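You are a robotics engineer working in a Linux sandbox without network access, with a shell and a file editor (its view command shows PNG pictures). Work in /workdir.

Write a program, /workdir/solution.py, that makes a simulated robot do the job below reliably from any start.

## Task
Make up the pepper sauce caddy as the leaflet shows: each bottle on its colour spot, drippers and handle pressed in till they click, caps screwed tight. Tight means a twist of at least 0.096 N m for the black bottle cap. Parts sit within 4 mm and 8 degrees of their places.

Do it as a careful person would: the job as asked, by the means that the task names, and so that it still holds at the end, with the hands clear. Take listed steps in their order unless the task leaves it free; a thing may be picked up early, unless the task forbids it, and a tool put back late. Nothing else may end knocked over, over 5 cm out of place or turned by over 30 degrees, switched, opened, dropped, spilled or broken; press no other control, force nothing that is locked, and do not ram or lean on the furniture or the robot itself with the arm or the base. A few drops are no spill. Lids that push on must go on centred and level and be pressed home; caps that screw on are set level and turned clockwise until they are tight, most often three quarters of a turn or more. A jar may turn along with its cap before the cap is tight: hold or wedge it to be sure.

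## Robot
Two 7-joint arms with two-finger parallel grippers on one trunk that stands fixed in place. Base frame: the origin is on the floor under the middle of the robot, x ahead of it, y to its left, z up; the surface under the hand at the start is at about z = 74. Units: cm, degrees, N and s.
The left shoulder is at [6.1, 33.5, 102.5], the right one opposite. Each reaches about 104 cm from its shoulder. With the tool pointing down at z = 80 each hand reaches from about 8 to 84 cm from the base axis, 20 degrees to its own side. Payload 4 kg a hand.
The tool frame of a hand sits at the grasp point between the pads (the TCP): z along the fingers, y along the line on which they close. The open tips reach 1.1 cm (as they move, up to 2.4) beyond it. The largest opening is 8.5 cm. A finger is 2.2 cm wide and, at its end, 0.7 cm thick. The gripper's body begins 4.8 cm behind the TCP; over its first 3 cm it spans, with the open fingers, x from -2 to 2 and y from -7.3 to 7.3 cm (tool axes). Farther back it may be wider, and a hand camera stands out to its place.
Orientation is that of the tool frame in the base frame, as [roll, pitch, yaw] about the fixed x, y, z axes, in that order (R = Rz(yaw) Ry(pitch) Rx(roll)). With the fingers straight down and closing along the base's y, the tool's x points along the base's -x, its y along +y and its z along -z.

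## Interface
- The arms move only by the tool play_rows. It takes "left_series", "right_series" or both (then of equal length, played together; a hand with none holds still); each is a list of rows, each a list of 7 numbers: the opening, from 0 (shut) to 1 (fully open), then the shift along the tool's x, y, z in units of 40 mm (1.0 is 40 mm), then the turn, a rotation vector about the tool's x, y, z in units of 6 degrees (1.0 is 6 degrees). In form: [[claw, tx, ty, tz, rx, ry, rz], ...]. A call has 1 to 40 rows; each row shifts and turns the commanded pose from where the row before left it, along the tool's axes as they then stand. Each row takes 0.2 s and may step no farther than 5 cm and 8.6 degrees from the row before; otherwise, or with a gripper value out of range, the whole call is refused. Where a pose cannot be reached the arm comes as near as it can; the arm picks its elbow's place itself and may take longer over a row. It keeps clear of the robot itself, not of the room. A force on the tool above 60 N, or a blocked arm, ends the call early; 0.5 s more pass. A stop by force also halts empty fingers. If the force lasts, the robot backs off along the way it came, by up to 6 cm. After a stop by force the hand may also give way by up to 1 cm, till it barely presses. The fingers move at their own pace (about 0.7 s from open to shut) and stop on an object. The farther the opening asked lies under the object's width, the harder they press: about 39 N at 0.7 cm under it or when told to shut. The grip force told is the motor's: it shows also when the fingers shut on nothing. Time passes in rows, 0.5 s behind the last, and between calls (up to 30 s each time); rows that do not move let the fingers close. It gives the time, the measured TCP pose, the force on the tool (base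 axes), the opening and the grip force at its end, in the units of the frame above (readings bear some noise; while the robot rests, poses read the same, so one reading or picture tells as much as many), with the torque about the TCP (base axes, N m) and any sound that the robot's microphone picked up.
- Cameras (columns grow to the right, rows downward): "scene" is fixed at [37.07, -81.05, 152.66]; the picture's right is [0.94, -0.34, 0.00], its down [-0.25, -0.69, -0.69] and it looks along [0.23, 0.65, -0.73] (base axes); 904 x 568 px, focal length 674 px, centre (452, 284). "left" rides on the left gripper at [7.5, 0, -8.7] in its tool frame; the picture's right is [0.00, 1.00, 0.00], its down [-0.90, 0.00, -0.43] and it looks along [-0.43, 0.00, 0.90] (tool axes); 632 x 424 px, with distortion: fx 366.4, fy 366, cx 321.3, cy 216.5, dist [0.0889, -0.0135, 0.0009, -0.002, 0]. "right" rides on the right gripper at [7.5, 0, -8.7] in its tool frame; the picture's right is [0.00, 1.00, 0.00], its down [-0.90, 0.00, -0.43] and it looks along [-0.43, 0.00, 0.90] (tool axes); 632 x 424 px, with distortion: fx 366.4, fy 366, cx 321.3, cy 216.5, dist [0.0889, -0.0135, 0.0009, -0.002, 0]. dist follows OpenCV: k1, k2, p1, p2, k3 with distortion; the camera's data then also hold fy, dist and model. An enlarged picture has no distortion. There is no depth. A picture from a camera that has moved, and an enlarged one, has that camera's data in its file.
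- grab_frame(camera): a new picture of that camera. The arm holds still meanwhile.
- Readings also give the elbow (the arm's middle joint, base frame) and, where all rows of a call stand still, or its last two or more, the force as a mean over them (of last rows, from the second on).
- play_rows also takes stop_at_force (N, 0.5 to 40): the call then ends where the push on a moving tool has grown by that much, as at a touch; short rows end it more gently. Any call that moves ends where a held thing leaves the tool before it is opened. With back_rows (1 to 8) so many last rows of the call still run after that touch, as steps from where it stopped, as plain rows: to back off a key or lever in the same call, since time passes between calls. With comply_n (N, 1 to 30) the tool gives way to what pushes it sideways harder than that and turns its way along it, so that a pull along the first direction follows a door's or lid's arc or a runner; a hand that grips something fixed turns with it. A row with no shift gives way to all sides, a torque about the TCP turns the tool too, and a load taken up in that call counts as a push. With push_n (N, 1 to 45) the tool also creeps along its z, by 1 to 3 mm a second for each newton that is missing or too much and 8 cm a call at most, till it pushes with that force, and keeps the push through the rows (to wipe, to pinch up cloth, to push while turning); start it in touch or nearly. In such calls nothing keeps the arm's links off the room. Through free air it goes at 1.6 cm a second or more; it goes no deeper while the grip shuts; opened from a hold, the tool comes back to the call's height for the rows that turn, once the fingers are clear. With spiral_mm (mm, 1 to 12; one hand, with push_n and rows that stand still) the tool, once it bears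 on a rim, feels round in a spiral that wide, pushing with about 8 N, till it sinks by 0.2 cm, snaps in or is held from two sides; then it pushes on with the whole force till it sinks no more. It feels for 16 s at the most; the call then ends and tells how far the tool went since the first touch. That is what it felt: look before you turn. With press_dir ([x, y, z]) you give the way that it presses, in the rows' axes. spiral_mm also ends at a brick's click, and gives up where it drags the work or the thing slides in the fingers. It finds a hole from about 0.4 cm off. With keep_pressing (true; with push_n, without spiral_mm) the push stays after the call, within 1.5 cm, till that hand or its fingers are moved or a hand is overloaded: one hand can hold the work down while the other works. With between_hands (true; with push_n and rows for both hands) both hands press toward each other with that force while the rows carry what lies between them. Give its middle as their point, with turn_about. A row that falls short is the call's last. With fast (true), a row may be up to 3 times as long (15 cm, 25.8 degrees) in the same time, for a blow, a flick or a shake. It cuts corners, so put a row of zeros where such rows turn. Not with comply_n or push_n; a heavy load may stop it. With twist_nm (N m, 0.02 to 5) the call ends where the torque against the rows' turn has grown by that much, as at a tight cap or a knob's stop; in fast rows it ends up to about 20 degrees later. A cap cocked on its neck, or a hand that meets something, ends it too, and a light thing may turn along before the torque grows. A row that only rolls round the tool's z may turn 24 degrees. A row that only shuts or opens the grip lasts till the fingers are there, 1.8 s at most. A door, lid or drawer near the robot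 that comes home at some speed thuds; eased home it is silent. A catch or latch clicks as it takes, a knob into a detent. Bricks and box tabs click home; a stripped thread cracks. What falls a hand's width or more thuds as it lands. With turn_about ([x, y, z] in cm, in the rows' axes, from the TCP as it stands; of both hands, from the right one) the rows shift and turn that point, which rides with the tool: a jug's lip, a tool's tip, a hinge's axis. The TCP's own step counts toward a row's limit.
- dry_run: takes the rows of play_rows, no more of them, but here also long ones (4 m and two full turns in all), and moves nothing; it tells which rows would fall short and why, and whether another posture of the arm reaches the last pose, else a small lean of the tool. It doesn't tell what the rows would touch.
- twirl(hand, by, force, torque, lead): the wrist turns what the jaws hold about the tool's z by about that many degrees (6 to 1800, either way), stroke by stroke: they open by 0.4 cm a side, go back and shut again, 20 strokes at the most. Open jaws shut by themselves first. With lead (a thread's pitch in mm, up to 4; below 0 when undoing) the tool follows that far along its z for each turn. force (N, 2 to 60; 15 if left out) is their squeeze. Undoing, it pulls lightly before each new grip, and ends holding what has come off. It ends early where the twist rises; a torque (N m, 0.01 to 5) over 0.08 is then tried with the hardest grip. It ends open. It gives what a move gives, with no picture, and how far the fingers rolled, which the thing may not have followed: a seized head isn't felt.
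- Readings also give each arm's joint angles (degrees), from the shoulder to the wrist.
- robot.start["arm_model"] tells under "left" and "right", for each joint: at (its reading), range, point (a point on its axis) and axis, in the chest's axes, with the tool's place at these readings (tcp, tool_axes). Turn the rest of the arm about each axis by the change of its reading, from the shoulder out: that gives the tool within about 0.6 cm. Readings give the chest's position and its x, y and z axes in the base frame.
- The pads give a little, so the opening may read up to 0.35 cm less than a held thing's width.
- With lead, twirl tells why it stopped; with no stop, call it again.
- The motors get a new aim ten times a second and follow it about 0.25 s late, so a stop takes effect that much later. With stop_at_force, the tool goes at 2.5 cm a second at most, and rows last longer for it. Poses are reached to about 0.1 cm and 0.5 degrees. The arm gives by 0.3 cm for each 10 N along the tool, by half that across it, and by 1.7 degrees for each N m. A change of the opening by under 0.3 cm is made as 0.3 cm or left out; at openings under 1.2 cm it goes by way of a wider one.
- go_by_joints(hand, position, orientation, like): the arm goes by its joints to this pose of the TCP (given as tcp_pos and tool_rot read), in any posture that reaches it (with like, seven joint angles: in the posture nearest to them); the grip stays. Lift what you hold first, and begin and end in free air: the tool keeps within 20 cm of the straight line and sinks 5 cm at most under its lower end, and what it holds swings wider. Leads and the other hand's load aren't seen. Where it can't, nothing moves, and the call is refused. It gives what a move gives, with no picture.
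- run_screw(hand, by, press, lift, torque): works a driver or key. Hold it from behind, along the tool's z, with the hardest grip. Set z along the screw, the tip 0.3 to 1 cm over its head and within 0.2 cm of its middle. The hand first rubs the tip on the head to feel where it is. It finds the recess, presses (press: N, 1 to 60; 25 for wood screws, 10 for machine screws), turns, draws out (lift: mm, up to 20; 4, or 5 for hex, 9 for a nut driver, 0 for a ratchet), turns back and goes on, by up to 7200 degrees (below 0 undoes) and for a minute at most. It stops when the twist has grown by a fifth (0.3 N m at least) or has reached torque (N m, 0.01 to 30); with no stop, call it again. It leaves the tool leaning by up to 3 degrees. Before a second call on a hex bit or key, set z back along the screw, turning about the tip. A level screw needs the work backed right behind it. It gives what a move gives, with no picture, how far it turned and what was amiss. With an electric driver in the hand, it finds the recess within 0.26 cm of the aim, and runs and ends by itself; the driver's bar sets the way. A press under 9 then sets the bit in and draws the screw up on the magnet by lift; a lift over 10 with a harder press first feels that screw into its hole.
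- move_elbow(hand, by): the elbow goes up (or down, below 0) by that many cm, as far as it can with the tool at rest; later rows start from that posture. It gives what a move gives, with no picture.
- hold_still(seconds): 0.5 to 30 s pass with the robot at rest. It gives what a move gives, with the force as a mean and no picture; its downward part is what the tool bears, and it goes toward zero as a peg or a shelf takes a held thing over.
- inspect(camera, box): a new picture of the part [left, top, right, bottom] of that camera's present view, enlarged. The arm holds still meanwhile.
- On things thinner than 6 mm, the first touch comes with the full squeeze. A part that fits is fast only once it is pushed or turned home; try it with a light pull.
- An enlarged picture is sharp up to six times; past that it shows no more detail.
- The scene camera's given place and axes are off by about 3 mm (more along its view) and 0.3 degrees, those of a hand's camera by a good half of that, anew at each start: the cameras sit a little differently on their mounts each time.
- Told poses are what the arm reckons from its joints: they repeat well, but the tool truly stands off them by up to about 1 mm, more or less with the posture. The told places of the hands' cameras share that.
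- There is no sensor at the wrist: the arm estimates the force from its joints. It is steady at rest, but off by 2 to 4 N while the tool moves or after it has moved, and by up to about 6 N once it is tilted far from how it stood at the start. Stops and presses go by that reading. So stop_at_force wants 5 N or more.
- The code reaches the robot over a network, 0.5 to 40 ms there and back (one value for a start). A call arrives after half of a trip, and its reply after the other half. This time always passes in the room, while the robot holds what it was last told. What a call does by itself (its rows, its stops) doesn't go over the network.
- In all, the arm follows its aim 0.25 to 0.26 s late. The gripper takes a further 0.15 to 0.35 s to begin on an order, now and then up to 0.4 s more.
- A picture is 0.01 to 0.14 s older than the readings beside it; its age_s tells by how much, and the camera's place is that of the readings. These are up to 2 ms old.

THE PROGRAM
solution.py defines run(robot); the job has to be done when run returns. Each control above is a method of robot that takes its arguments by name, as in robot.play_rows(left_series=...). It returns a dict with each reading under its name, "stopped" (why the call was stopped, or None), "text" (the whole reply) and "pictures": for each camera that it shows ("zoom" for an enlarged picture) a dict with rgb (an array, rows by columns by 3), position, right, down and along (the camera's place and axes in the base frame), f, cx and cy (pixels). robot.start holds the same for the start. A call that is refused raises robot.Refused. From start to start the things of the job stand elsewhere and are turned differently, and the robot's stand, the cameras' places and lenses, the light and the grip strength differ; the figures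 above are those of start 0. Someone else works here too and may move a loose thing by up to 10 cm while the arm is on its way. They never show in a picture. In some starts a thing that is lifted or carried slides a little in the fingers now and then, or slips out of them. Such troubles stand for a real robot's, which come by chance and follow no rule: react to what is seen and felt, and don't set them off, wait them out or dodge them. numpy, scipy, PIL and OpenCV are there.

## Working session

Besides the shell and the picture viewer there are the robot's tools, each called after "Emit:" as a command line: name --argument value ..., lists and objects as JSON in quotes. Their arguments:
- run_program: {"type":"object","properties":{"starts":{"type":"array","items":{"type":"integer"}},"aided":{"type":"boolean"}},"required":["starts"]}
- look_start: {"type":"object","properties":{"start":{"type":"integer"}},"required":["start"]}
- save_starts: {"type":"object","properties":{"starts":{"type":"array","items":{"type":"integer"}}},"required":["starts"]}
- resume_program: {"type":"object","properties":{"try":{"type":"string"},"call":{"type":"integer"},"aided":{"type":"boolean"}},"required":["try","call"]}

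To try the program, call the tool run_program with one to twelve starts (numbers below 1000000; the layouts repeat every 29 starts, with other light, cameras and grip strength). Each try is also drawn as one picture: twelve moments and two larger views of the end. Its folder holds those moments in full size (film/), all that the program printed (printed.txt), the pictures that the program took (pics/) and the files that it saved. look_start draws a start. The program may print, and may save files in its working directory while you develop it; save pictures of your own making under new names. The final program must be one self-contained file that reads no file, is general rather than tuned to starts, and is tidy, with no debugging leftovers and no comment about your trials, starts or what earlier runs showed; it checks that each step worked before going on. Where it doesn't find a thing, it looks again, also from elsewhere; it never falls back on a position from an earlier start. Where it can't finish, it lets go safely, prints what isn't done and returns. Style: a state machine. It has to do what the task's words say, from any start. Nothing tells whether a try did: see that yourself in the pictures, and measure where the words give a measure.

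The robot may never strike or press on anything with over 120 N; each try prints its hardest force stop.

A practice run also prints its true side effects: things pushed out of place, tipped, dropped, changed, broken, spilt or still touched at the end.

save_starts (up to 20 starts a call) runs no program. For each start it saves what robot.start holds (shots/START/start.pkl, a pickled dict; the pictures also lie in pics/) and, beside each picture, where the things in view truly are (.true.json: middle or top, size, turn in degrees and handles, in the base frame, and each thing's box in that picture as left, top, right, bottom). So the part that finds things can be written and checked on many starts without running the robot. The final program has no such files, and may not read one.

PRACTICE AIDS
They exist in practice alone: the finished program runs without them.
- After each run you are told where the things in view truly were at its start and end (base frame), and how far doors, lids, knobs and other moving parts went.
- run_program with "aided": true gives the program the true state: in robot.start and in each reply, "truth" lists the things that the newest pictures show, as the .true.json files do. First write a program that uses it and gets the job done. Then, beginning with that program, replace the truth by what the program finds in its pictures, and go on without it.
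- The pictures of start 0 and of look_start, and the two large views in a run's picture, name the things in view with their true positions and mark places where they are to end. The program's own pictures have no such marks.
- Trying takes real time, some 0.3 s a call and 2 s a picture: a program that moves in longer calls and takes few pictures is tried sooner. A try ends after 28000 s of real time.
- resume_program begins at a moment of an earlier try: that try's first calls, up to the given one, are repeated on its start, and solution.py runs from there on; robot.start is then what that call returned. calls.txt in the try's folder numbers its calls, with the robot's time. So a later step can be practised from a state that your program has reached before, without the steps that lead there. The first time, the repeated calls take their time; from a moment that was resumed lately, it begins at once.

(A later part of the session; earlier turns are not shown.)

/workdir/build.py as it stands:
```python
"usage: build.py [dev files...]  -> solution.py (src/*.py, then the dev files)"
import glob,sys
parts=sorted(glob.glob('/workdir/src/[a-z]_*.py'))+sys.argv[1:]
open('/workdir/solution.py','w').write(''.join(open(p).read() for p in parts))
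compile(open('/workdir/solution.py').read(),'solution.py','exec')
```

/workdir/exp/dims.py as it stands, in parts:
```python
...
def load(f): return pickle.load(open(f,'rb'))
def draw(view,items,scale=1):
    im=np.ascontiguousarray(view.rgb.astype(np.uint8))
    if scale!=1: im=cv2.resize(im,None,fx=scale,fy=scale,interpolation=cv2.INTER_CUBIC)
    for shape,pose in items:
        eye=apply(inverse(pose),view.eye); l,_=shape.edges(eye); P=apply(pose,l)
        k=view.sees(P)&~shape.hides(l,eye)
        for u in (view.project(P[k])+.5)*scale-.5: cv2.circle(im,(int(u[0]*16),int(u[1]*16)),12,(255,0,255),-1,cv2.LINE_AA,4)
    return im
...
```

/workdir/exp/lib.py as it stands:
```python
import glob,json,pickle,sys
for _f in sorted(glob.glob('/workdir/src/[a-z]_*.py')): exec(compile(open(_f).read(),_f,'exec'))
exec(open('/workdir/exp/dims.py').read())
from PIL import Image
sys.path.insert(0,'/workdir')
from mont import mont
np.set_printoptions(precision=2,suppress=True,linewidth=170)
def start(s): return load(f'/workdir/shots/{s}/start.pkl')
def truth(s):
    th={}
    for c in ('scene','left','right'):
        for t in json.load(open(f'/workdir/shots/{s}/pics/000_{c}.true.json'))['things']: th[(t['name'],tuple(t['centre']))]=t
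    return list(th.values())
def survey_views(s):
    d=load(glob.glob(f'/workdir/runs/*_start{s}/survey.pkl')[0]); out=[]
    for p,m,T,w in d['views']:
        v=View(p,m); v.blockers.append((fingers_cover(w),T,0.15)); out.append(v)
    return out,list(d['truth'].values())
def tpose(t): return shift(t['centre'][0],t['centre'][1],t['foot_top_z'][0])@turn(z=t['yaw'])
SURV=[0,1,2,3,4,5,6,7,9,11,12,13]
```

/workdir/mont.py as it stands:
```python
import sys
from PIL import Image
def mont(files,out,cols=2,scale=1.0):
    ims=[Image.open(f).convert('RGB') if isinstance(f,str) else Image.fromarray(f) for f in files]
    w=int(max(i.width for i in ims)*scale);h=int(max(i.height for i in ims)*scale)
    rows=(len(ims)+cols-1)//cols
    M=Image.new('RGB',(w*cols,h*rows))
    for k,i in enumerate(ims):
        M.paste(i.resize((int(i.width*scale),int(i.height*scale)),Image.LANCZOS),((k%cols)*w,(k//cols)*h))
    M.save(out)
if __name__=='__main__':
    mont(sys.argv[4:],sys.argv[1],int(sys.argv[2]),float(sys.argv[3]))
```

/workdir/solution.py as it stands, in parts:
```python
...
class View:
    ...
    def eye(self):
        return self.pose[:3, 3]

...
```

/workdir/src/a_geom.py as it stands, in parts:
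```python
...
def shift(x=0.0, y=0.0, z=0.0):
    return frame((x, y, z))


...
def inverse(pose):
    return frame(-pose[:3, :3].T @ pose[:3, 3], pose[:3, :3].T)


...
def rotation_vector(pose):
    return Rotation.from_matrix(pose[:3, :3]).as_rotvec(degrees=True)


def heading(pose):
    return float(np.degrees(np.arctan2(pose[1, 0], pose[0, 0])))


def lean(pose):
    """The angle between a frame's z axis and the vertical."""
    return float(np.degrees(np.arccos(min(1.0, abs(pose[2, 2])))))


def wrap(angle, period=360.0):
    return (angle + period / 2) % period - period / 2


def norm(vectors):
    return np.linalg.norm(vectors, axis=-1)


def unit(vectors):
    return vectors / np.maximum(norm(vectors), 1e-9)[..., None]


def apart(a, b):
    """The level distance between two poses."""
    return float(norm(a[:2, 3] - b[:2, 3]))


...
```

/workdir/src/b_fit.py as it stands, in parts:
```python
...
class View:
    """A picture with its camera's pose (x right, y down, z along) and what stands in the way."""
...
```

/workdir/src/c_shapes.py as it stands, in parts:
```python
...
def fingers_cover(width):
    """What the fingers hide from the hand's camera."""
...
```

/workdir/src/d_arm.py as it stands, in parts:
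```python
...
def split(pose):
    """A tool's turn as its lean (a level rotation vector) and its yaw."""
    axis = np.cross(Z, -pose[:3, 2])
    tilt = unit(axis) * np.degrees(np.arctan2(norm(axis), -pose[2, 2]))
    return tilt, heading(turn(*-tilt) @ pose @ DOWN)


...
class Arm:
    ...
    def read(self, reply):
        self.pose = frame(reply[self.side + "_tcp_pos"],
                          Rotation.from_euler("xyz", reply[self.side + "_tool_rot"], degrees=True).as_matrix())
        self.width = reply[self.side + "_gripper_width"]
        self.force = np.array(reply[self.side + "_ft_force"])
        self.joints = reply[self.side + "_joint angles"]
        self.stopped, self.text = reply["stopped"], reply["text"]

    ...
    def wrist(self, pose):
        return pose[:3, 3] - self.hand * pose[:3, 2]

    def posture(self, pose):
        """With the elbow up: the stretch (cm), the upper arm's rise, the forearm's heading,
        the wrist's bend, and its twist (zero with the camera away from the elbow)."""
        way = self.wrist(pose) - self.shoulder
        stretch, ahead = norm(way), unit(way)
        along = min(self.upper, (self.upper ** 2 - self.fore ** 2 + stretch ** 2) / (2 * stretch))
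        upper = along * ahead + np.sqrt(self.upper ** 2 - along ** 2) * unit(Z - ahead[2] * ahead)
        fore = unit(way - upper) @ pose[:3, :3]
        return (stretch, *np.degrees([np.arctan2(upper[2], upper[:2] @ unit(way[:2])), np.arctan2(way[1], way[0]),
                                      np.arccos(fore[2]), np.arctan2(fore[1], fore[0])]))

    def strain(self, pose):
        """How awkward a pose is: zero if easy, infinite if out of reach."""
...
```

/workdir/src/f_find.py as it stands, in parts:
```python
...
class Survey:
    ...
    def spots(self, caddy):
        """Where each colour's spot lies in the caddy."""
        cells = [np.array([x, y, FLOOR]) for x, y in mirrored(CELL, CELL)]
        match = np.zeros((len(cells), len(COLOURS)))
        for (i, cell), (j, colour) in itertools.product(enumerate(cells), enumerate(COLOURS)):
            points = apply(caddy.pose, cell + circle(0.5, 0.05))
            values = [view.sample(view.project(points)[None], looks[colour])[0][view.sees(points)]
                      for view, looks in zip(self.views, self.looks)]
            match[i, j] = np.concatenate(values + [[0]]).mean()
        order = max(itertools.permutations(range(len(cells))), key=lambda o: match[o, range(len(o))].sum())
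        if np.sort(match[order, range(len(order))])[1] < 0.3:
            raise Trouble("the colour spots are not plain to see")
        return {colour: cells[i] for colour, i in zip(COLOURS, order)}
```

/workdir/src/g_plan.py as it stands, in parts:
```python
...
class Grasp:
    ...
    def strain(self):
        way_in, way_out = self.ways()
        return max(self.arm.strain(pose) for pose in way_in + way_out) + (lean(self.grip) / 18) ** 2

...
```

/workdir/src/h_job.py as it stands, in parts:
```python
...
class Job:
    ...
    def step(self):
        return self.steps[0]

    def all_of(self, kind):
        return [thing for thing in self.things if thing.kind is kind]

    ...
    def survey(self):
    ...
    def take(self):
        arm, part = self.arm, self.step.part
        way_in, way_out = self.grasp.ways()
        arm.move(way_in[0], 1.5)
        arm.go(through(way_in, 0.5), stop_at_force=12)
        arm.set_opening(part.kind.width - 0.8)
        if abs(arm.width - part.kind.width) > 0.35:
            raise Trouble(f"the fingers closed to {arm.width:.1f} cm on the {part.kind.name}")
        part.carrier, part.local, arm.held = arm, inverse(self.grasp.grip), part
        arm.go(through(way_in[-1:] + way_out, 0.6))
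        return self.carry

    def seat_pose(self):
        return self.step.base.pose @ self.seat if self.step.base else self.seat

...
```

```bash
cd /workdir; python3 - <<'E'
s=open('src/d_arm.py').read()
s=s.replace('''        way = self.wrist(pose) - self.shoulder
        level = np.sqrt(max(1.0, (self.reach + 0.2) ** 2 - way[2] ** 2))
        return shift(*way[:2] * min(0.0, level / norm(way[:2]) - 1)) @ pose
''','''        """The pose, drawn toward the shoulder as far as the arm needs."""
        for _ in range(40):
            stretch, _, _, bend, _ = self.posture(pose)
            if stretch < self.reach + 0.2 and bend < 111:
                break
            pose = shift(*0.5 * unit((self.shoulder - self.wrist(pose))[:2])) @ pose
        return pose
''')
open('src/d_arm.py','w').write(s)
s=open('src/g_plan.py').read()
s=s.replace('''        return max(self.arm.strain(pose) for pose in way_in + way_out) + (lean(self.grip) / 18) ** 2''','''        slant = lean(self.grip) / (8 if self.thing.kind is CAP else 15)
        return max(self.arm.strain(pose) for pose in way_in + way_out) + slant ** 2''')
open('src/g_plan.py','w').write(s)
E
cat > exp/dev.py <<'E'


# ---------------- development logging only ----------------
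import pickle, traceback, time
np.set_printoptions(precision=2, suppress=True, linewidth=200)
_L = dict(calls=0, clock=0, truth=[], fits=[], job=None, seen=set(), states=[])
_F = []
def log(*a):
    if not _F: _F.append(open("log.txt", "w"))
    print(f"[{_L['calls']} {_L['clock']:.0f}s]", *a, file=_F[0], flush=True)
_STD = ("clock", "left_", "right_", "chest", "left joints", "right joints")
_call = Arm.call
def call(self, control, **k):
    _L["calls"] += 1
    r = _call(self, control, **k)
    _L["clock"] = r.get("clock", _L["clock"])
    if "truth" in r: _L["truth"] = r["truth"]
    if control not in ("inspect", "grab_frame"):
        extra = [l for l in r["text"].split("\n") if not l.startswith(_STD)]
        opts = {a: b for a, b in k.items() if "series" not in a and a != "hand"}
        if extra or r["stopped"] or control != "play_rows" or (opts and _L["state"] != "take"):
            off = self.pose[:3, 3] - self.aim[:3, 3]
            log("    ", control, opts, "off", off, "F", self.force, "T", np.array(r[self.side + "_ft_torque"]), "w", self.width, "|", r["stopped"], "|", " / ".join(extra)[:400])
    return r
Arm.call = call
_NAMES = {id(k.shape): k.name for k in [CADDY, RACK, STRIP, LEAFLET, LONG, SHORT, HANDLE, DRIPPER, CAP, *BOTTLES.values()]}
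_View_init = View.__init__
def _vi(self, picture, mount=np.eye(4)):
    _View_init(self, picture, mount); self.picture, self.mount = picture, mount
View.__init__ = _vi
def _pack(v):
    p = dict(v.picture); p["rgb"] = cv2.imencode(".png", p["rgb"])[1].tobytes()
    return dict(picture=p, mount=v.mount, blockers=[(_NAMES.get(id(s), "fingers"), T, g) for s, T, g in v.blockers])
_look = Arm.look
def look(self, points=None):
    v = _look(self, points); v.arm = (self.pose, self.width); _L["view"] = v; _L.setdefault("views", []).append(v); return v
Arm.look = look
def _true_of(pose):
    best = None
    for t in _L["truth"]:
        d = np.array([t["centre"][0], t["centre"][1], t["foot_top_z"][0]]) - pose[:3, 3]
        if best is None or norm(d) < norm(best[0]): best = (d, t)
    return "" if best is None else f"true {best[1]['name'][:9]} d{best[0]} yaw{wrap(best[1]['yaw'] - heading(pose), 90):.0f} tilt{best[1]['tilt']}"
def _six(d): return np.concatenate([d[:3, 3], rotation_vector(d)])
def _keep(tag, thing, before, after, support):
    v = _L["view"]
    _L["fits"].append(dict(tag=tag, call=_L["calls"], state=_L["state"], kind=thing.kind.name, before=before, after=after, support=support, view=_pack(v), arm=v.arm, truth=_L["truth"]))
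_sight = Job.sight
def sight(self, thing, *a, **k):
    before = thing.pose; r = _sight(self, thing, *a, **k)
    log(f"   #{len(_L['fits'])} see {thing.kind.name} sup {r[0]:.2f}", _six(inverse(before) @ r[1]), _true_of(r[1]))
    _keep("see", thing, before, r[1], r[0]); return r
Job.sight = sight
_sl = Job.sight_load
def sight_load(self, *a, **k):
    part = self.arm.held; before = part.local; r = _sl(self, *a, **k); T = self.arm.pose
    d = np.concatenate([r[1][:3, 3] - before[:3, 3], rotation_vector(r[1] @ inverse(before))])
    log(f"   #{len(_L['fits'])} load {part.kind.name} sup {r[0]:.2f}", d, _true_of(T @ r[1]))
    _keep("load", part, T @ before, T @ r[1], r[0]); return r
Job.sight_load = sight_load
def _wrap_state(name):
    f = getattr(Job, name)
    def g(self, *a):
        _L["state"] = name; c0 = _L["calls"]
        if name == "plan": _L["states"].append((c0, _snapshot(self)))
        if name == "recover": log("TROUBLE", *a)
        r = f(self, *a)
        note = ""
        if name == "plan" and self.steps and self.grasp:
            note = f"== {self.step.name}: {self.grasp.arm.side} lean {lean(self.grasp.grip):.0f} at {self.step.part.pose[:2, 3]}"
        if name in ("insert", "press", "screw") and self.steps and self.arm.held:
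            note = f"left {_six(inverse(self.seat_pose()) @ self.step.part.pose)} misses {self.misses}"
        if name == "take": note = f"w {self.arm.width} F {self.arm.force}"
        if note or name in ("survey", "finish"): log(name, note)
        return r
    g.__name__ = name
    setattr(Job, name, g)
for _n in [n for n in "survey plan approach take carry aim insert press screw release check finish recover search".split() if hasattr(Job, n)]: _wrap_state(_n)
_KINDS = {k.name: k for k in [CADDY, RACK, STRIP, LEAFLET, LONG, SHORT, HANDLE, DRIPPER, CAP, *BOTTLES.values()]}
class _P(pickle.Pickler):
    def persistent_id(self, o):
        if isinstance(o, Kind): return ("kind", o.name)
        if isinstance(o, Arm): return ("arm", o.side)
        if isinstance(o, type) and o.__name__ in ("Thing", "Step", "Grasp"): return ("class", o.__name__)
def _snapshot(job):
    idx = {id(t): i for i, t in enumerate(job.things)}
    conv = lambda v: ("thing", idx[id(v)]) if isinstance(v, Thing) else ("kind", v.name) if isinstance(v, Kind) else ("arm", v.side) if isinstance(v, Arm) else ("array", v.tolist()) if isinstance(v, np.ndarray) else ("plain", v)
    return dict(things=[{a: conv(b) for a, b in vars(t).items()} for t in job.things], steps=[{a: conv(b) for a, b in vars(s).items()} for s in job.steps],
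                arm=job.arm.side, arms={a.side: (a.camera.tolist(), a.mount.tolist()) for a in job.arms})
_L["state"] = ""
def run(robot):
    job = _L["job"] = Job(robot); t0 = time.time()
    try:
        job.run()
    except Exception:
        log(traceback.format_exc()); print(traceback.format_exc()[-600:])
    finally:
        log("END real", round(time.time() - t0), "left", [s.name for s in job.steps])
        pickle.dump(dict(fits=_L["fits"], states=_L["states"], survey=[(_pack(v), v.arm) for v in _L.get("views", [])[:8]]), open("log.pkl", "wb"))
E
python3 build.py exp/dev.py
```

```text
(no output)
```

Emit:
run_program --starts '[0,4,11,13]' --aided true

```text
start 0: the program ran to its end; ended at 36 s after 16 calls; force stops 0; side effects: none; picture: runs/007_start0/film.png
truly, at the start (base frame, cm): gift caddy middle [51.1, -21.5, 76.6], turned -168.0 degrees; long pale divider middle [73.3, 18.0, 76.6], turned -86.0 degrees; short dark divider middle [77.8, 18.3, 76.6], turned -86.0 degrees; red sauce bottle middle [52.6, 28.5, 79.6], turned -19.0 degrees; yellow sauce bottle middle [60.7, 28.6, 79.6], turned 17.0 degrees; green sauce bottle middle [58.2, 16.8, 79.6], turned -74.0 degrees; brown sauce bottle middle [63.6, -2.3, 79.6], turned 6.0 degrees; white dripper middle [79.2, -44.6, 75.0], turned 40.0 degrees; black bottle cap middle [74.2, -26.8, 75.6], turned 90.0 degrees; white dripper middle [65.8, -20.3, 75.0], turned -119.0 degrees; black bottle cap middle [58.2, -40.7, 75.6], turned 31.0 degrees; white dripper middle [76.8, -21.2, 75.0], turned -129.0 degrees; black bottle cap middle [58.8, -47.2, 75.6], turned -39.0 degrees; white dripper middle [59.1, -35.4, 75.0], turned -75.0 degrees; black bottle cap middle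 [71.0, -12.3, 75.6], turned 70.0 degrees; caddy handle middle [82.3, 18.6, 82.3], turned -86.0 degrees
truly, at the end (base frame, cm): gift caddy middle [51.1, -21.5, 76.6], turned -168.0 degrees; long pale divider middle [73.3, 18.0, 76.6], turned -86.0 degrees; short dark divider middle [77.8, 18.3, 76.6], turned -86.0 degrees; red sauce bottle middle [52.6, 28.5, 79.6], turned -19.0 degrees; yellow sauce bottle middle [60.7, 28.6, 79.6], turned 17.0 degrees; green sauce bottle middle [58.2, 16.8, 79.6], turned -74.0 degrees; white dripper middle [79.2, -44.6, 75.0], turned 40.0 degrees; black bottle cap middle [74.2, -26.8, 75.6], turned 90.0 degrees; white dripper middle [65.8, -20.3, 75.0], turned -119.0 degrees; black bottle cap middle [58.2, -40.7, 75.6], turned 31.0 degrees; white dripper middle [76.8, -21.2, 75.0], turned -129.0 degrees; black bottle cap middle [58.8, -47.2, 75.6], turned -39.0 degrees; white dripper middle [59.1, -35.4, 75.0], turned -75.0 degrees; black bottle cap middle [71.0, -12.3, 75.6], turned 70.0 degrees; caddy handle middle [82.3, 18.6, 82.3], turned -86.0 degrees; dripper rack middle [65.0, -37.0, 74.6], turned -90.0 degrees
Not done: the colour spots are not plain to see

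start 4: the program ran to its end; ended at 44 s after 17 calls; force stops 0; side effects: none; picture: runs/007_start4/film.png
truly, at the start (base frame, cm): gift caddy middle [53.1, 1.9, 76.6], turned -87.0 degrees; long pale divider middle [73.1, 31.4, 76.6], turned -104.0 degrees; short dark divider middle [77.5, 30.3, 76.6], turned -104.0 degrees; red sauce bottle middle [72.9, 15.2, 79.6], turned 12.0 degrees; yellow sauce bottle middle [46.7, 43.5, 79.6], turned 72.0 degrees; green sauce bottle middle [42.6, 23.8, 79.6], turned 12.0 degrees; brown sauce bottle middle [47.8, 32.1, 79.6], turned -72.0 degrees; white dripper middle [70.2, -3.4, 75.0], turned 0.0 degrees; black bottle cap middle [44.2, -11.3, 75.6], turned -117.0 degrees; white dripper middle [73.7, 7.0, 75.0], turned 119.0 degrees; black bottle cap middle [54.2, -11.5, 75.6], turned -21.0 degrees; white dripper middle [59.2, -11.6, 75.0], turned 27.0 degrees; black bottle cap middle [62.9, 6.2, 75.6], turned -107.0 degrees; white dripper middle [75.8, -3.4, 75.0], turned 121.0 degrees; black bottle cap middle [55.8, -33.5, 75.6], turned 36.0 degrees; caddy handle middle [81.8, 29.2, 82.3], turned -104.0 degrees
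truly, at the end (base frame, cm): gift caddy middle [53.1, 1.9, 76.6], turned -87.0 degrees; long pale divider middle [73.1, 31.4, 76.6], turned -104.0 degrees; short dark divider middle [77.5, 30.3, 76.6], turned -104.0 degrees; red sauce bottle middle [72.9, 15.2, 79.6], turned 12.0 degrees; yellow sauce bottle middle [46.7, 43.5, 79.6], turned 72.0 degrees; green sauce bottle middle [42.6, 23.8, 79.6], turned 12.0 degrees; brown sauce bottle middle [47.8, 32.1, 79.6], turned -72.0 degrees; white dripper middle [70.2, -3.4, 75.0], turned 0.0 degrees; black bottle cap middle [44.2, -11.3, 75.6], turned -117.0 degrees; white dripper middle [73.7, 7.0, 75.0], turned 119.0 degrees; black bottle cap middle [54.2, -11.5, 75.6], turned -21.0 degrees; white dripper middle [59.2, -11.6, 75.0], turned 27.0 degrees; black bottle cap middle [62.9, 6.2, 75.6], turned -107.0 degrees; white dripper middle [75.8, -3.4, 75.0], turned 121.0 degrees; black bottle cap middle [55.8, -33.5, 75.6], turned 36.0 degrees; caddy handle middle [81.8, 29.2, 82.3], turned -104.0 degrees
Not done: the colour spots are not plain to see

start 11: the program ran to its end; ended at 36 s after 16 calls; force stops 0; side effects: none; picture: runs/007_start11/film.png
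truly, at the start (base frame, cm): gift caddy middle [52.5, -4.4, 76.6], turned -16.0 degrees; long pale divider middle [62.7, 25.6, 76.6], turned -105.0 degrees; short dark divider middle [67.1, 24.4, 76.6], turned -105.0 degrees; red sauce bottle middle [51.0, 34.0, 79.6], turned 44.0 degrees; yellow sauce bottle middle [45.9, 27.3, 79.6], turned -177.0 degrees; green sauce bottle middle [39.2, 14.6, 79.6], turned 132.0 degrees; brown sauce bottle middle [81.8, 27.4, 79.6], turned 74.0 degrees; white dripper middle [50.0, 8.3, 75.0], turned 166.0 degrees; black bottle cap middle [67.7, -25.9, 75.6], turned -45.0 degrees; white dripper middle [67.7, -9.1, 75.0], turned -72.0 degrees; black bottle cap middle [29.9, -35.0, 75.6], turned 174.0 degrees; black bottle cap middle [69.4, -31.1, 75.6], turned -6.0 degrees; white dripper middle [47.1, -17.6, 75.0], turned 148.0 degrees; black bottle cap middle [44.2, -35.7, 75.6], turned 22.0 degrees; caddy handle middle [71.4, 23.2, 82.3], turned -105.0 degrees; dripper rack middle [60.0, -32.0, 74.6], turned -90.0 degrees
truly, at the end (base frame, cm): gift caddy middle [52.5, -4.4, 76.6], turned -16.0 degrees; long pale divider middle [62.7, 25.6, 76.6], turned -105.0 degrees; short dark divider middle [67.1, 24.4, 76.6], turned -105.0 degrees; red sauce bottle middle [51.0, 34.0, 79.6], turned 44.0 degrees; yellow sauce bottle middle [45.9, 27.3, 79.6], turned -177.0 degrees; green sauce bottle middle [39.2, 14.6, 79.6], turned 132.0 degrees; brown sauce bottle middle [81.8, 27.4, 79.6], turned 74.0 degrees; white dripper middle [50.0, 8.3, 75.0], turned 166.0 degrees; black bottle cap middle [67.7, -25.9, 75.6], turned -45.0 degrees; white dripper middle [67.7, -9.1, 75.0], turned -72.0 degrees; black bottle cap middle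 [29.9, -35.0, 75.6], turned 174.0 degrees; white dripper middle [67.8, -43.1, 75.0], turned 77.0 degrees; black bottle cap middle [69.4, -31.1, 75.6], turned -6.0 degrees; white dripper middle [47.1, -17.6, 75.0], turned 148.0 degrees; black bottle cap middle [44.2, -35.7, 75.6], turned 22.0 degrees; caddy handle middle [71.4, 23.2, 82.3], turned -105.0 degrees
Not done: the colour spots are not plain to see

start 13: the program ran to its end; ended at 40 s after 17 calls; force stops 0; side effects: none; picture: runs/007_start13/film.png
truly, at the start (base frame, cm): gift caddy middle [51.3, 6.6, 76.6], turned 123.0 degrees; long pale divider middle [59.9, 36.3, 76.6], turned -114.0 degrees; short dark divider middle [64.0, 34.5, 76.6], turned -114.0 degrees; red sauce bottle middle [75.7, 11.5, 79.6], turned 141.0 degrees; yellow sauce bottle middle [73.5, 49.9, 79.6], turned -13.0 degrees; green sauce bottle middle [78.9, 3.0, 79.6], turned 133.0 degrees; brown sauce bottle middle [44.4, 44.1, 79.6], turned -15.0 degrees; white dripper middle [82.7, -16.5, 75.0], turned 78.0 degrees; black bottle cap middle [72.5, -11.1, 75.6], turned -64.0 degrees; white dripper middle [50.2, -7.2, 75.0], turned -39.0 degrees; black bottle cap middle [60.1, -35.3, 75.6], turned -100.0 degrees; white dripper middle [58.0, -16.3, 75.0], turned 5.0 degrees; black bottle cap middle [68.1, 4.0, 75.6], turned -66.0 degrees; white dripper middle [72.9, -24.4, 75.0], turned 27.0 degrees; black bottle cap middle [36.6, -21.8, 75.6], turned -165.0 degrees; caddy handle middle [68.1, 32.7, 82.3], turned -114.0 degrees
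truly, at the end (base frame, cm): gift caddy middle [51.3, 6.6, 76.6], turned 123.0 degrees; long pale divider middle [59.9, 36.3, 76.6], turned -114.0 degrees; short dark divider middle [64.0, 34.5, 76.6], turned -114.0 degrees; red sauce bottle middle [75.7, 11.5, 79.6], turned 141.0 degrees; yellow sauce bottle middle [73.5, 49.9, 79.6], turned -13.0 degrees; green sauce bottle middle [78.9, 3.0, 79.6], turned 133.0 degrees; brown sauce bottle middle [44.4, 44.1, 79.6], turned -15.0 degrees; white dripper middle [82.7, -16.5, 75.0], turned 78.0 degrees; black bottle cap middle [72.5, -11.1, 75.6], turned -64.0 degrees; white dripper middle [50.2, -7.2, 75.0], turned -39.0 degrees; black bottle cap middle [60.1, -35.3, 75.6], turned -100.0 degrees; white dripper middle [58.0, -16.3, 75.0], turned 5.0 degrees; black bottle cap middle [68.1, 4.0, 75.6], turned -66.0 degrees; white dripper middle [72.9, -24.4, 75.0], turned 27.0 degrees; black bottle cap middle [36.6, -21.8, 75.6], turned -165.0 degrees; caddy handle middle [68.1, 32.7, 82.3], turned -114.0 degrees
Not done: the colour spots are not plain to see
```

```bash
cd /workdir; sed -i 's/cell + circle(0.5, 0.05)/cell + circle(0.5, 0.15)/' src/f_find.py
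cat >> exp/lib.py <<'E'
KINDS={k.name:k for k in [CADDY,RACK,STRIP,LEAFLET,LONG,SHORT,HANDLE,DRIPPER,CAP,*BOTTLES.values()]}
NAME={'gift caddy':CADDY,'short dark divider':RACK,'dripper rack':STRIP,'white dripper':DRIPPER,'black bottle cap':CAP,**{c+' sauce bottle':BOTTLES[c] for c in COLOURS}}
def unpack(d,arm):
    p=dict(d['picture']); p['rgb']=cv2.imdecode(np.frombuffer(p['rgb'],np.uint8),1); v=View(p,d['mount'])
    v.blockers=[(fingers_cover(arm[1]) if n=='fingers' else KINDS[n].shape,T,g) for n,T,g in d['blockers']]; return v
def runlog(r): return load(f'/workdir/runs/{r}/log.pkl')
def show_fits(r,idx,out='/workdir/tmp/a.png',cols=3,scale=.85):
    L=runlog(r); ims=[]
    for i in idx:
        f=L['fits'][i]; v=unpack(f['view'],f['arm']); ims.append(draw(v,[(KINDS[f['kind']].shape,f['after'])]))
    mont(ims,out,cols,scale)
E
cat > exp/t_survey.py <<'E'
exec(open('/workdir/exp/lib.py').read())
import time
class R: pass
for r in sys.argv[1:]:
    s=int(r.split('start')[1]); rob=R(); rob.start=start(s); J=Job(rob); t0=time.time()
    vs=[unpack(*v) for v in runlog(r)['survey']]
    for v in vs: v.blockers=v.blockers[:1]
    Arm.look=lambda a,p=None: vs.pop(0); Job.take_post=lambda *a:None
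    try: J.survey()
    except Trouble as e: print(e)
    tr=survey_views(s)[1] if s in SURV else truth(s); o=[]
    for th in J.things:
        k=th.kind; p=th.pose; T=[tpose(t) for t in tr if NAME.get(t['name']) is k]
        if T:
            t=min(T,key=lambda t:apart(t,p)); o.append(f"{k.name[:3]} {apart(t,p):.1f}"+(f",{wrap(heading(t)-heading(p),k.period):.0f}" if k.period else ''))
        elif k is LEAFLET: o.append(f'leaf {p[:2,3]} {heading(p):.0f}')
    print(r,' '.join(o),[(st.name[:3],*np.sign(st.seat[:2,3]).astype(int).tolist()) for st in J.steps if st.kind.period==90],round(heading(J.all_of(CADDY)[0].pose)),f'{time.time()-t0:.0f}s')
E
python3 exp/t_survey.py 007_start0 007_start4 & python3 exp/t_survey.py 007_start11 007_start13; wait; python3 build.py exp/dev.py
```

```text
007_start11 leaf [82.93 -1.79] -15 cad 0.1,1 rac 0.1,-0 woo 0.0,0 red 0.1,-2 yel 0.0,-2 gre 0.1,-1 bro 0.2,0 cap 0.2 cap 0.1 cap 0.1 cap 0.1 dri 0.0 dri 0.1 dri 0.1 dri 0.3 [('bro', -1, -1), ('gre', 1, -1), ('yel', -1, 1), ('red', 1, 1)] 163 15s
007_start13 leaf [90.08  0.62] 3 cad 0.1,0 rac 0.2,-0 red 0.3,-0 yel 0.4,2 gre 0.2,0 bro 0.2,0 cap 0.2 cap 0.1 cap 0.2 cap 0.2 dri 0.1 dri 0.1 dri 0.3 dri 0.3 [('bro', 1, 1), ('gre', -1, 1), ('yel', 1, -1), ('red', -1, -1)] 123 16s
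007_start0 leaf [ 85.57 -21.23] 16 cad 0.1,0 rac 0.3,-0 woo 0.2,-0 red 0.1,-0 yel 0.2,-1 gre 0.2,-0 bro 0.2,0 cap 0.2 cap 0.2 cap 0.2 cap 0.3 dri 0.2 dri 0.3 dri 0.2 dri 0.3 [('bro', -1, -1), ('gre', 1, -1), ('yel', -1, 1), ('red', 1, 1)] 12 18s
007_start4 leaf [86.87 -6.51] 7 cad 0.1,0 rac 0.1,0 red 0.1,0 yel 0.1,-1 gre 0.1,1 bro 0.1,1 cap 0.1 cap 0.1 cap 0.2 cap 0.1 dri 0.1 dri 0.1 dri 0.1 dri 0.2 [('bro', -1, -1), ('gre', 1, -1), ('yel', -1, 1), ('red', 1, 1)] 93 15s
```

Emit:
run_program --starts '[0,4,13]' --aided true

```text
start 0: the program ran to its end; ended at 116 s after 56 calls; force stops 0; side effects: none; picture: runs/008_start0/film.png
truly, at the start (base frame, cm): gift caddy middle [51.1, -21.5, 76.6], turned -168.0 degrees; long pale divider middle [73.3, 18.0, 76.6], turned -86.0 degrees; short dark divider middle [77.8, 18.3, 76.6], turned -86.0 degrees; red sauce bottle middle [52.6, 28.5, 79.6], turned -19.0 degrees; yellow sauce bottle middle [60.7, 28.6, 79.6], turned 17.0 degrees; green sauce bottle middle [58.2, 16.8, 79.6], turned -74.0 degrees; brown sauce bottle middle [63.6, -2.3, 79.6], turned 6.0 degrees; white dripper middle [79.2, -44.6, 75.0], turned 40.0 degrees; black bottle cap middle [74.2, -26.8, 75.6], turned 90.0 degrees; white dripper middle [65.8, -20.3, 75.0], turned -119.0 degrees; black bottle cap middle [58.2, -40.7, 75.6], turned 31.0 degrees; white dripper middle [76.8, -21.2, 75.0], turned -129.0 degrees; black bottle cap middle [58.8, -47.2, 75.6], turned -39.0 degrees; white dripper middle [59.1, -35.4, 75.0], turned -75.0 degrees; black bottle cap middle [71.0, -12.3, 75.6], turned 70.0 degrees; caddy handle middle [82.3, 18.6, 82.3], turned -86.0 degrees
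truly, at the end (base frame, cm): gift caddy middle [42.2, -10.0, 76.6], turned -168.0 degrees; long pale divider middle [42.2, -10.0, 77.0], turned -168.0 degrees; short dark divider middle [77.1, 18.9, 76.0], turned -98.0 degrees; red sauce bottle middle [52.6, 28.5, 79.6], turned -19.0 degrees; yellow sauce bottle middle [60.7, 28.6, 79.6], turned 17.0 degrees; green sauce bottle middle [58.2, 16.8, 79.6], turned -74.0 degrees; brown sauce bottle middle [63.6, -2.3, 79.6], turned 6.0 degrees; white dripper middle [79.2, -44.6, 75.0], turned 40.0 degrees; black bottle cap middle [74.2, -26.8, 75.6], turned 90.0 degrees; white dripper middle [65.8, -20.3, 75.0], turned -119.0 degrees; black bottle cap middle [58.2, -40.7, 75.6], turned 31.0 degrees; white dripper middle [76.8, -21.2, 75.0], turned -129.0 degrees; black bottle cap middle [58.8, -47.2, 75.6], turned -39.0 degrees; white dripper middle [59.1, -35.4, 75.0], turned -75.0 degrees; black bottle cap middle [71.0, -12.3, 75.6], turned 70.0 degrees; caddy handle middle [82.2, 18.5, 82.3], turned -86.0 degrees
Not done: the left arm was stopped: stopped in row 7 (left hand): the held thing left the tool; the commanded pose is now the measured one

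start 4: the program ran to its end; ended at 818 s after 372 calls; force stops 0; side effects: sauce handle is still touched; picture: runs/008_start4/film.png
truly, at the start (base frame, cm): gift caddy middle [53.1, 1.9, 76.6], turned -87.0 degrees; long pale divider middle [73.1, 31.4, 76.6], turned -104.0 degrees; short dark divider middle [77.5, 30.3, 76.6], turned -104.0 degrees; red sauce bottle middle [72.9, 15.2, 79.6], turned 12.0 degrees; yellow sauce bottle middle [46.7, 43.5, 79.6], turned 72.0 degrees; green sauce bottle middle [42.6, 23.8, 79.6], turned 12.0 degrees; brown sauce bottle middle [47.8, 32.1, 79.6], turned -72.0 degrees; white dripper middle [70.2, -3.4, 75.0], turned 0.0 degrees; black bottle cap middle [44.2, -11.3, 75.6], turned -117.0 degrees; white dripper middle [73.7, 7.0, 75.0], turned 119.0 degrees; black bottle cap middle [54.2, -11.5, 75.6], turned -21.0 degrees; white dripper middle [59.2, -11.6, 75.0], turned 27.0 degrees; black bottle cap middle [62.9, 6.2, 75.6], turned -107.0 degrees; white dripper middle [75.8, -3.4, 75.0], turned 121.0 degrees; black bottle cap middle [55.8, -33.5, 75.6], turned 36.0 degrees; caddy handle middle [81.8, 29.2, 82.3], turned -104.0 degrees
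truly, at the end (base frame, cm): gift caddy middle [53.0, 1.9, 76.6], turned -90.0 degrees; long pale divider middle [53.1, 1.8, 77.0], turned 90.0 degrees; short dark divider middle [53.0, 1.8, 77.0], turned 180.0 degrees; red sauce bottle middle [50.4, 4.5, 80.4], turned -6.0 degrees; yellow sauce bottle middle [50.4, -0.8, 80.4], turned -3.0 degrees; green sauce bottle middle [55.8, 4.5, 80.4], turned -5.0 degrees; brown sauce bottle middle [55.8, -0.8, 80.4], turned -94.0 degrees; black bottle cap middle [55.8, 4.5, 86.0], turned 154.0 degrees; black bottle cap middle [55.8, -0.8, 86.0], turned -138.0 degrees; black bottle cap middle [50.4, 4.5, 86.0], turned -126.0 degrees; black bottle cap middle [50.4, -0.8, 86.0], turned -66.0 degrees; caddy handle middle [53.3, 1.9, 85.3], turned -90.0 degrees; dripper rack middle [65.0, -22.0, 74.6], turned -90.0 degrees; divider rack middle [77.5, 30.3, 75.2], turned -104.0 degrees; caddy leaflet middle [96.2, -5.5, 87.3], turned -83.0 degrees
Not done: the handle does not go in

start 13: the program ran to its end; ended at 122 s after 61 calls; force stops 0; side effects: sauce brown is still touched; picture: runs/008_start13/film.png
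truly, at the start (base frame, cm): gift caddy middle [51.3, 6.6, 76.6], turned 123.0 degrees; long pale divider middle [59.9, 36.3, 76.6], turned -114.0 degrees; short dark divider middle [64.0, 34.5, 76.6], turned -114.0 degrees; red sauce bottle middle [75.7, 11.5, 79.6], turned 141.0 degrees; yellow sauce bottle middle [73.5, 49.9, 79.6], turned -13.0 degrees; green sauce bottle middle [78.9, 3.0, 79.6], turned 133.0 degrees; brown sauce bottle middle [44.4, 44.1, 79.6], turned -15.0 degrees; white dripper middle [82.7, -16.5, 75.0], turned 78.0 degrees; black bottle cap middle [72.5, -11.1, 75.6], turned -64.0 degrees; white dripper middle [50.2, -7.2, 75.0], turned -39.0 degrees; black bottle cap middle [60.1, -35.3, 75.6], turned -100.0 degrees; white dripper middle [58.0, -16.3, 75.0], turned 5.0 degrees; black bottle cap middle [68.1, 4.0, 75.6], turned -66.0 degrees; white dripper middle [72.9, -24.4, 75.0], turned 27.0 degrees; black bottle cap middle [36.6, -21.8, 75.6], turned -165.0 degrees; caddy handle middle [68.1, 32.7, 82.3], turned -114.0 degrees
truly, at the end (base frame, cm): gift caddy middle [53.1, 2.0, 76.6], turned 128.0 degrees; long pale divider middle [52.8, 2.3, 79.1], turned 128.0 degrees; short dark divider middle [53.3, 1.8, 80.5], turned -142.0 degrees; red sauce bottle middle [75.7, 11.5, 79.6], turned 141.0 degrees; yellow sauce bottle middle [73.5, 49.9, 79.6], turned -13.0 degrees; green sauce bottle middle [78.9, 3.0, 79.6], turned 133.0 degrees; brown sauce bottle middle [47.5, 7.7, 86.7], turned -57.0 degrees; white dripper middle [82.7, -16.5, 75.0], turned 78.0 degrees; black bottle cap middle [72.5, -11.1, 75.6], turned -64.0 degrees; white dripper middle [50.2, -7.2, 75.0], turned -39.0 degrees; black bottle cap middle [60.1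, -35.3, 75.6], turned -100.0 degrees; white dripper middle [58.0, -16.3, 75.0], turned 5.0 degrees; black bottle cap middle [68.1, 4.0, 75.6], turned -66.0 degrees; white dripper middle [72.9, -24.4, 75.0], turned 27.0 degrees; black bottle cap middle [36.6, -21.8, 75.6], turned -165.0 degrees; caddy handle middle [68.1, 32.8, 82.3], turned -114.0 degrees
Not done: the caddy is not where it was
```

```bash
cd /workdir; cut -c1-330 runs/008_start4/log.txt | sed 's/the commanded pose is now the measured one//; s/play_rows //; s/stop_at_force/saf/' | awk 'NR<=62'
```

```text
[17 44s] survey 
[17 44s] plan == long divider: left lean 0 at [73.07 31.5 ]
[19 61s]    #0 see long divider sup 0.77 [ 0.01  0.04 -0.    0.2   0.    0.03] true long pale d[-0.01 -0.08  0.  ] yaw0 tilt0
[23 67s] take w 0.82 F [ 1.6 -0.9 -3.5]
[25 73s]    #1 load long divider sup 0.87 [-0.31 -0.04  0.03 -0.06 -0.31 -0.09] true long pale d[-0.08 -0.07 -0.03] yaw0 tilt0
[26 73s]    #2 see caddy sup 0.84 [ 0.02 -0.07 -0.04  0.   -0.    0.08] true gift cadd d[-0.07 -0.11  0.04] yaw0 tilt0
[29 80s]      {'saf': 8} off [0.18 0.05 0.35] F [-1.7  0.5  3.6] T [ 0.03 -0.04  0.1 ] w 0.82 | None | 
[29 80s] insert left [-0.02 -0.08  0.05 -0.04 -0.11  0.29] misses 0
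[32 83s]    #3 see long divider sup 0.93 [-0.04 -0.07  0.13  0.3  -0.43  0.25] true long pale d[-0.04 -0.07 -0.08] yaw0 tilt0
[32 83s] plan == short divider: left lean 0 at [77.43 30.39]
[34 90s]    #4 see short divider sup 0.70 [ 0.03 -0.02 -0.06  0.25  0.    0.27] true short dar d[ 0.   -0.07  0.06] yaw0 tilt0
[38 99s] take w 0.82 F [ 0.7  1.6 -3.7]
[40 103s]    #5 load short divider sup 0.40 [-0.3  -0.06 -0.1  -0.09 -1.2  -0.02] true short dar d[ 0.01 -0.02 -0.16] yaw0 tilt0
[41 103s]    #6 see caddy sup 0.78 [ 0.    0.05  0.02 -0.    0.    0.02] true gift cadd d[ 0.07 -0.11  0.02] yaw0 tilt0
[46 112s]      {'saf': 8} off [0.15 0.12 0.48] F [2.3 1.3 5.7] T [-0.36  0.63  0.04] w 0.82 | None | 
[46 112s] insert left [ 0.01  0.02  0.2  -0.22 -0.4   0.19] misses 0
[49 114s]    #7 see short divider sup 0.89 [ 0.03 -0.03 -0.01  0.14 -0.09  0.15] true short dar d[ 0.01 -0.14  0.03] yaw0 tilt0
[49 114s] plan == brown bottle: left lean 0 at [47.75 32.23]
[51 118s]    #8 see brown bottle sup 0.67 [ 0.04  0.04  0.   -0.    0.    0.69] true brown sau d[ 0.02 -0.17 -0.  ] yaw-0 tilt0
[55 125s] take w 2.18 F [ 0.8  0.6 -5.1]
[57 129s]    #9 load brown bottle sup 0.65 [-0.   -0.03  0.16 -0.01  0.49  2.56] true brown sau d[-0.13 -0.05 -0.11] yaw-0 tilt0
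[58 129s]    #10 see caddy sup 0.81 [-0.02 -0.05  0.01 -0.    0.   -0.  ] true gift cadd d[ 0.03 -0.09  0.01] yaw0 tilt0
[62 136s]      {'saf': 8} off [0.06 0.16 0.41] F [-0.9  0.  -2.7] T [-0.21 -0.1   0.16] w 2.18 | stopped in row 23 (left hand): the force on the tool changed by as much as was asked; the commanded pose now lies on the row's line, as far along as the tool got | stopped in row 23 (left hand): the force on the t
[62 136s] insert left [-0.02  0.06  0.11 -0.1   0.07 -0.08] misses 0
[65 139s]    #11 see brown bottle sup 0.76 [-0.12  0.01  0.01 -0.18  0.24 -0.07] true brown sau d[ 0.02 -0.03 -0.  ] yaw-1 tilt0
[65 139s] plan == green bottle: left lean 0 at [42.56 23.85]
[67 142s]    #12 see green bottle sup 0.65 [ 0.07  0.06 -0.05 -0.    0.    1.39] true green sau d[-0.02 -0.12  0.05] yaw-0 tilt0
[71 150s] take w 2.11 F [-0.8  1.1 -4. ]
[73 153s]    #13 load green bottle sup 0.61 [ 0.09 -0.07  0.05  0.13  0.64 -0.06] true green sau d[-0.05 -0.12  0.06] yaw0 tilt0
[74 153s]    #14 see caddy sup 0.76 [-0.01 -0.01 -0.    0.    0.   -0.03] true gift cadd d[ 0.01 -0.09  0.01] yaw0 tilt0
[78 161s]      {'saf': 8} off [-0.1   0.04  0.26] F [-1.9  1.1  1.5] T [-0.19 -0.06  0.1 ] w 2.11 | None | 
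[78 161s] insert left [-0.    0.09 -0.04  0.28  0.09  0.27] misses 0
[81 164s]    #15 see green bottle sup 0.69 [-0.06  0.08  0.02  0.    0.17 -0.01] true green sau d[ 0.   -0.09 -0.01] yaw0 tilt0
[81 164s] plan == yellow bottle: left lean 0 at [46.64 43.58]
[84 169s]    #16 see yellow bottle sup 0.65 [ 0.08 -0.06 -0.03  0.    0.    0.02] true yellow sa d[-0.02 -0.14  0.03] yaw-0 tilt0
[88 176s] take w 2.11 F [ 0.8  0.4 -5.3]
[90 181s]    #17 load yellow bottle sup 0.70 [-0.07 -0.   -0.07 -0.1   0.05 -0.19] true yellow sa d[-0.05  0.   -0.01] yaw0 tilt0
[91 181s]    #18 see caddy sup 0.80 [-0.04 -0.01  0.    0.   -0.   -0.02] true gift cadd d[ 0.01 -0.05  0.01] yaw0 tilt0
[93 183s]    #19 load yellow bottle sup 0.71 [-0.05  0.04 -0.03 -0.14 -0.08  0.12] true yellow sa d[-0.04 -0.06 -0.  ] yaw0 tilt0
[94 183s]    #20 see caddy sup 0.77 [ 0.04 -0.    0.    0.   -0.   -0.02] true gift cadd d[ 0.01 -0.08  0.01] yaw0 tilt0
[100 192s]      {'saf': 8} off [-0.02 -0.14  0.35] F [0.3 0.6 0.5] T [-0.2  -0.02  0.08] w 2.11 | None | 
[100 192s] insert left [ 0.02 -0.04  0.05 -0.09  0.01  0.02] misses 0
[103 195s]    #21 see yellow bottle sup 0.73 [-0.05 -0.01 -0.02  0.09  0.06  0.02] true yellow sa d[-0.07 -0.04  0.03] yaw0 tilt0
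[103 195s] plan == red bottle: left lean 12 at [72.87 15.25]
[105 199s]    #22 see red bottle sup 0.76 [ 0.08  0.    0.02 -0.    0.    0.25] true red sauce d[-0.05 -0.07 -0.02] yaw-0 tilt0
[109 206s] take w 2.18 F [ 0.   0.2 -5.1]
[111 210s]    #23 load red bottle sup 0.45 [ 0.23 -0.07 -0.05  0.23  1.27 -0.06] true red sauce d[-0.2   0.22 -0.17] yaw0 tilt0
[112 210s]    #24 see caddy sup 0.84 [ 0.03 -0.   -0.04  0.    0.    0.05] true gift cadd d[ 0.   -0.11  0.04] yaw0 tilt0
[114 212s]    #25 load red bottle sup 0.67 [-0.31 -0.11  0.07  0.09 -1.08  0.55] true red sauce d[-0.04 -0.14 -0.07] yaw0 tilt1
[115 212s]    #26 see caddy sup 0.83 [-0.01 -0.    0.    0.    0.   -0.  ] true gift cadd d[-0.   -0.1   0.04] yaw0 tilt0
[121 221s]      {'saf': 8} off [-0.04 -0.15  0.37] F [-0.1  2.1  1.6] T [-0.3   0.3   0.07] w 2.18 | None | 
[121 221s] insert left [ 0.03 -0.06  0.07 -0.07 -0.07  0.02] misses 0
[124 224s]    #27 see red bottle sup 0.77 [-0.03  0.01  0.02  0.29 -0.05  0.08] true red sauce d[-0.05 -0.18  0.03] yaw0 tilt0
[124 224s] plan == dripper of the brown bottle: left lean 0 at [ 59.09 -11.5 ]
[126 228s]    #28 see dripper sup 0.87 [ 0.1   0.07 -0.04 -0.   -0.    0.  ] true white dri d[ 0.01 -0.18  0.04] yaw27 tilt0
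[131 237s] take w 2.07 F [ 0.8 -1.  -4.2]
[133 240s]    #29 load dripper sup 0.74 [ 0.03 -0.05 -0.03  0.    0.06  0.  ] true white dri d[ 0.03 -0.1   0.02] yaw28 tilt1
[134 240s]    #30 see brown bottle sup 0.74 [-0.1   0.03  0.01 -0.    0.    0.25] true brown sau d[-0.02 -0.06  0.03] yaw-1 tilt0
[140 247s]      {'saf': 8} off [ 0.01 -0.01  0.44] F [ 2.1  0.8 -0.4] T [-0.03  0.43  0.14] w 2.07 | stopped in row 14 (left hand): the force on the tool changed by as much as was asked; the commanded pose now lies on the row's line, as far along as the tool got | stopped in row 14 (left hand): the force on t
[140 247s] insert left [ 0.06 -0.    0.14  0.03 -0.11 -0.15] misses 0
[141 250s]      {'saf': 30} off [ 0.02 -0.05  1.08] F [-1.6  2.8 14.8] T [-0.09  0.4   0.06] w 2.07 | None | heard: snap
[141 250s] press left [ 0.09 -0.07  0.03 -0.25 -0.4  -0.15] misses 0
```

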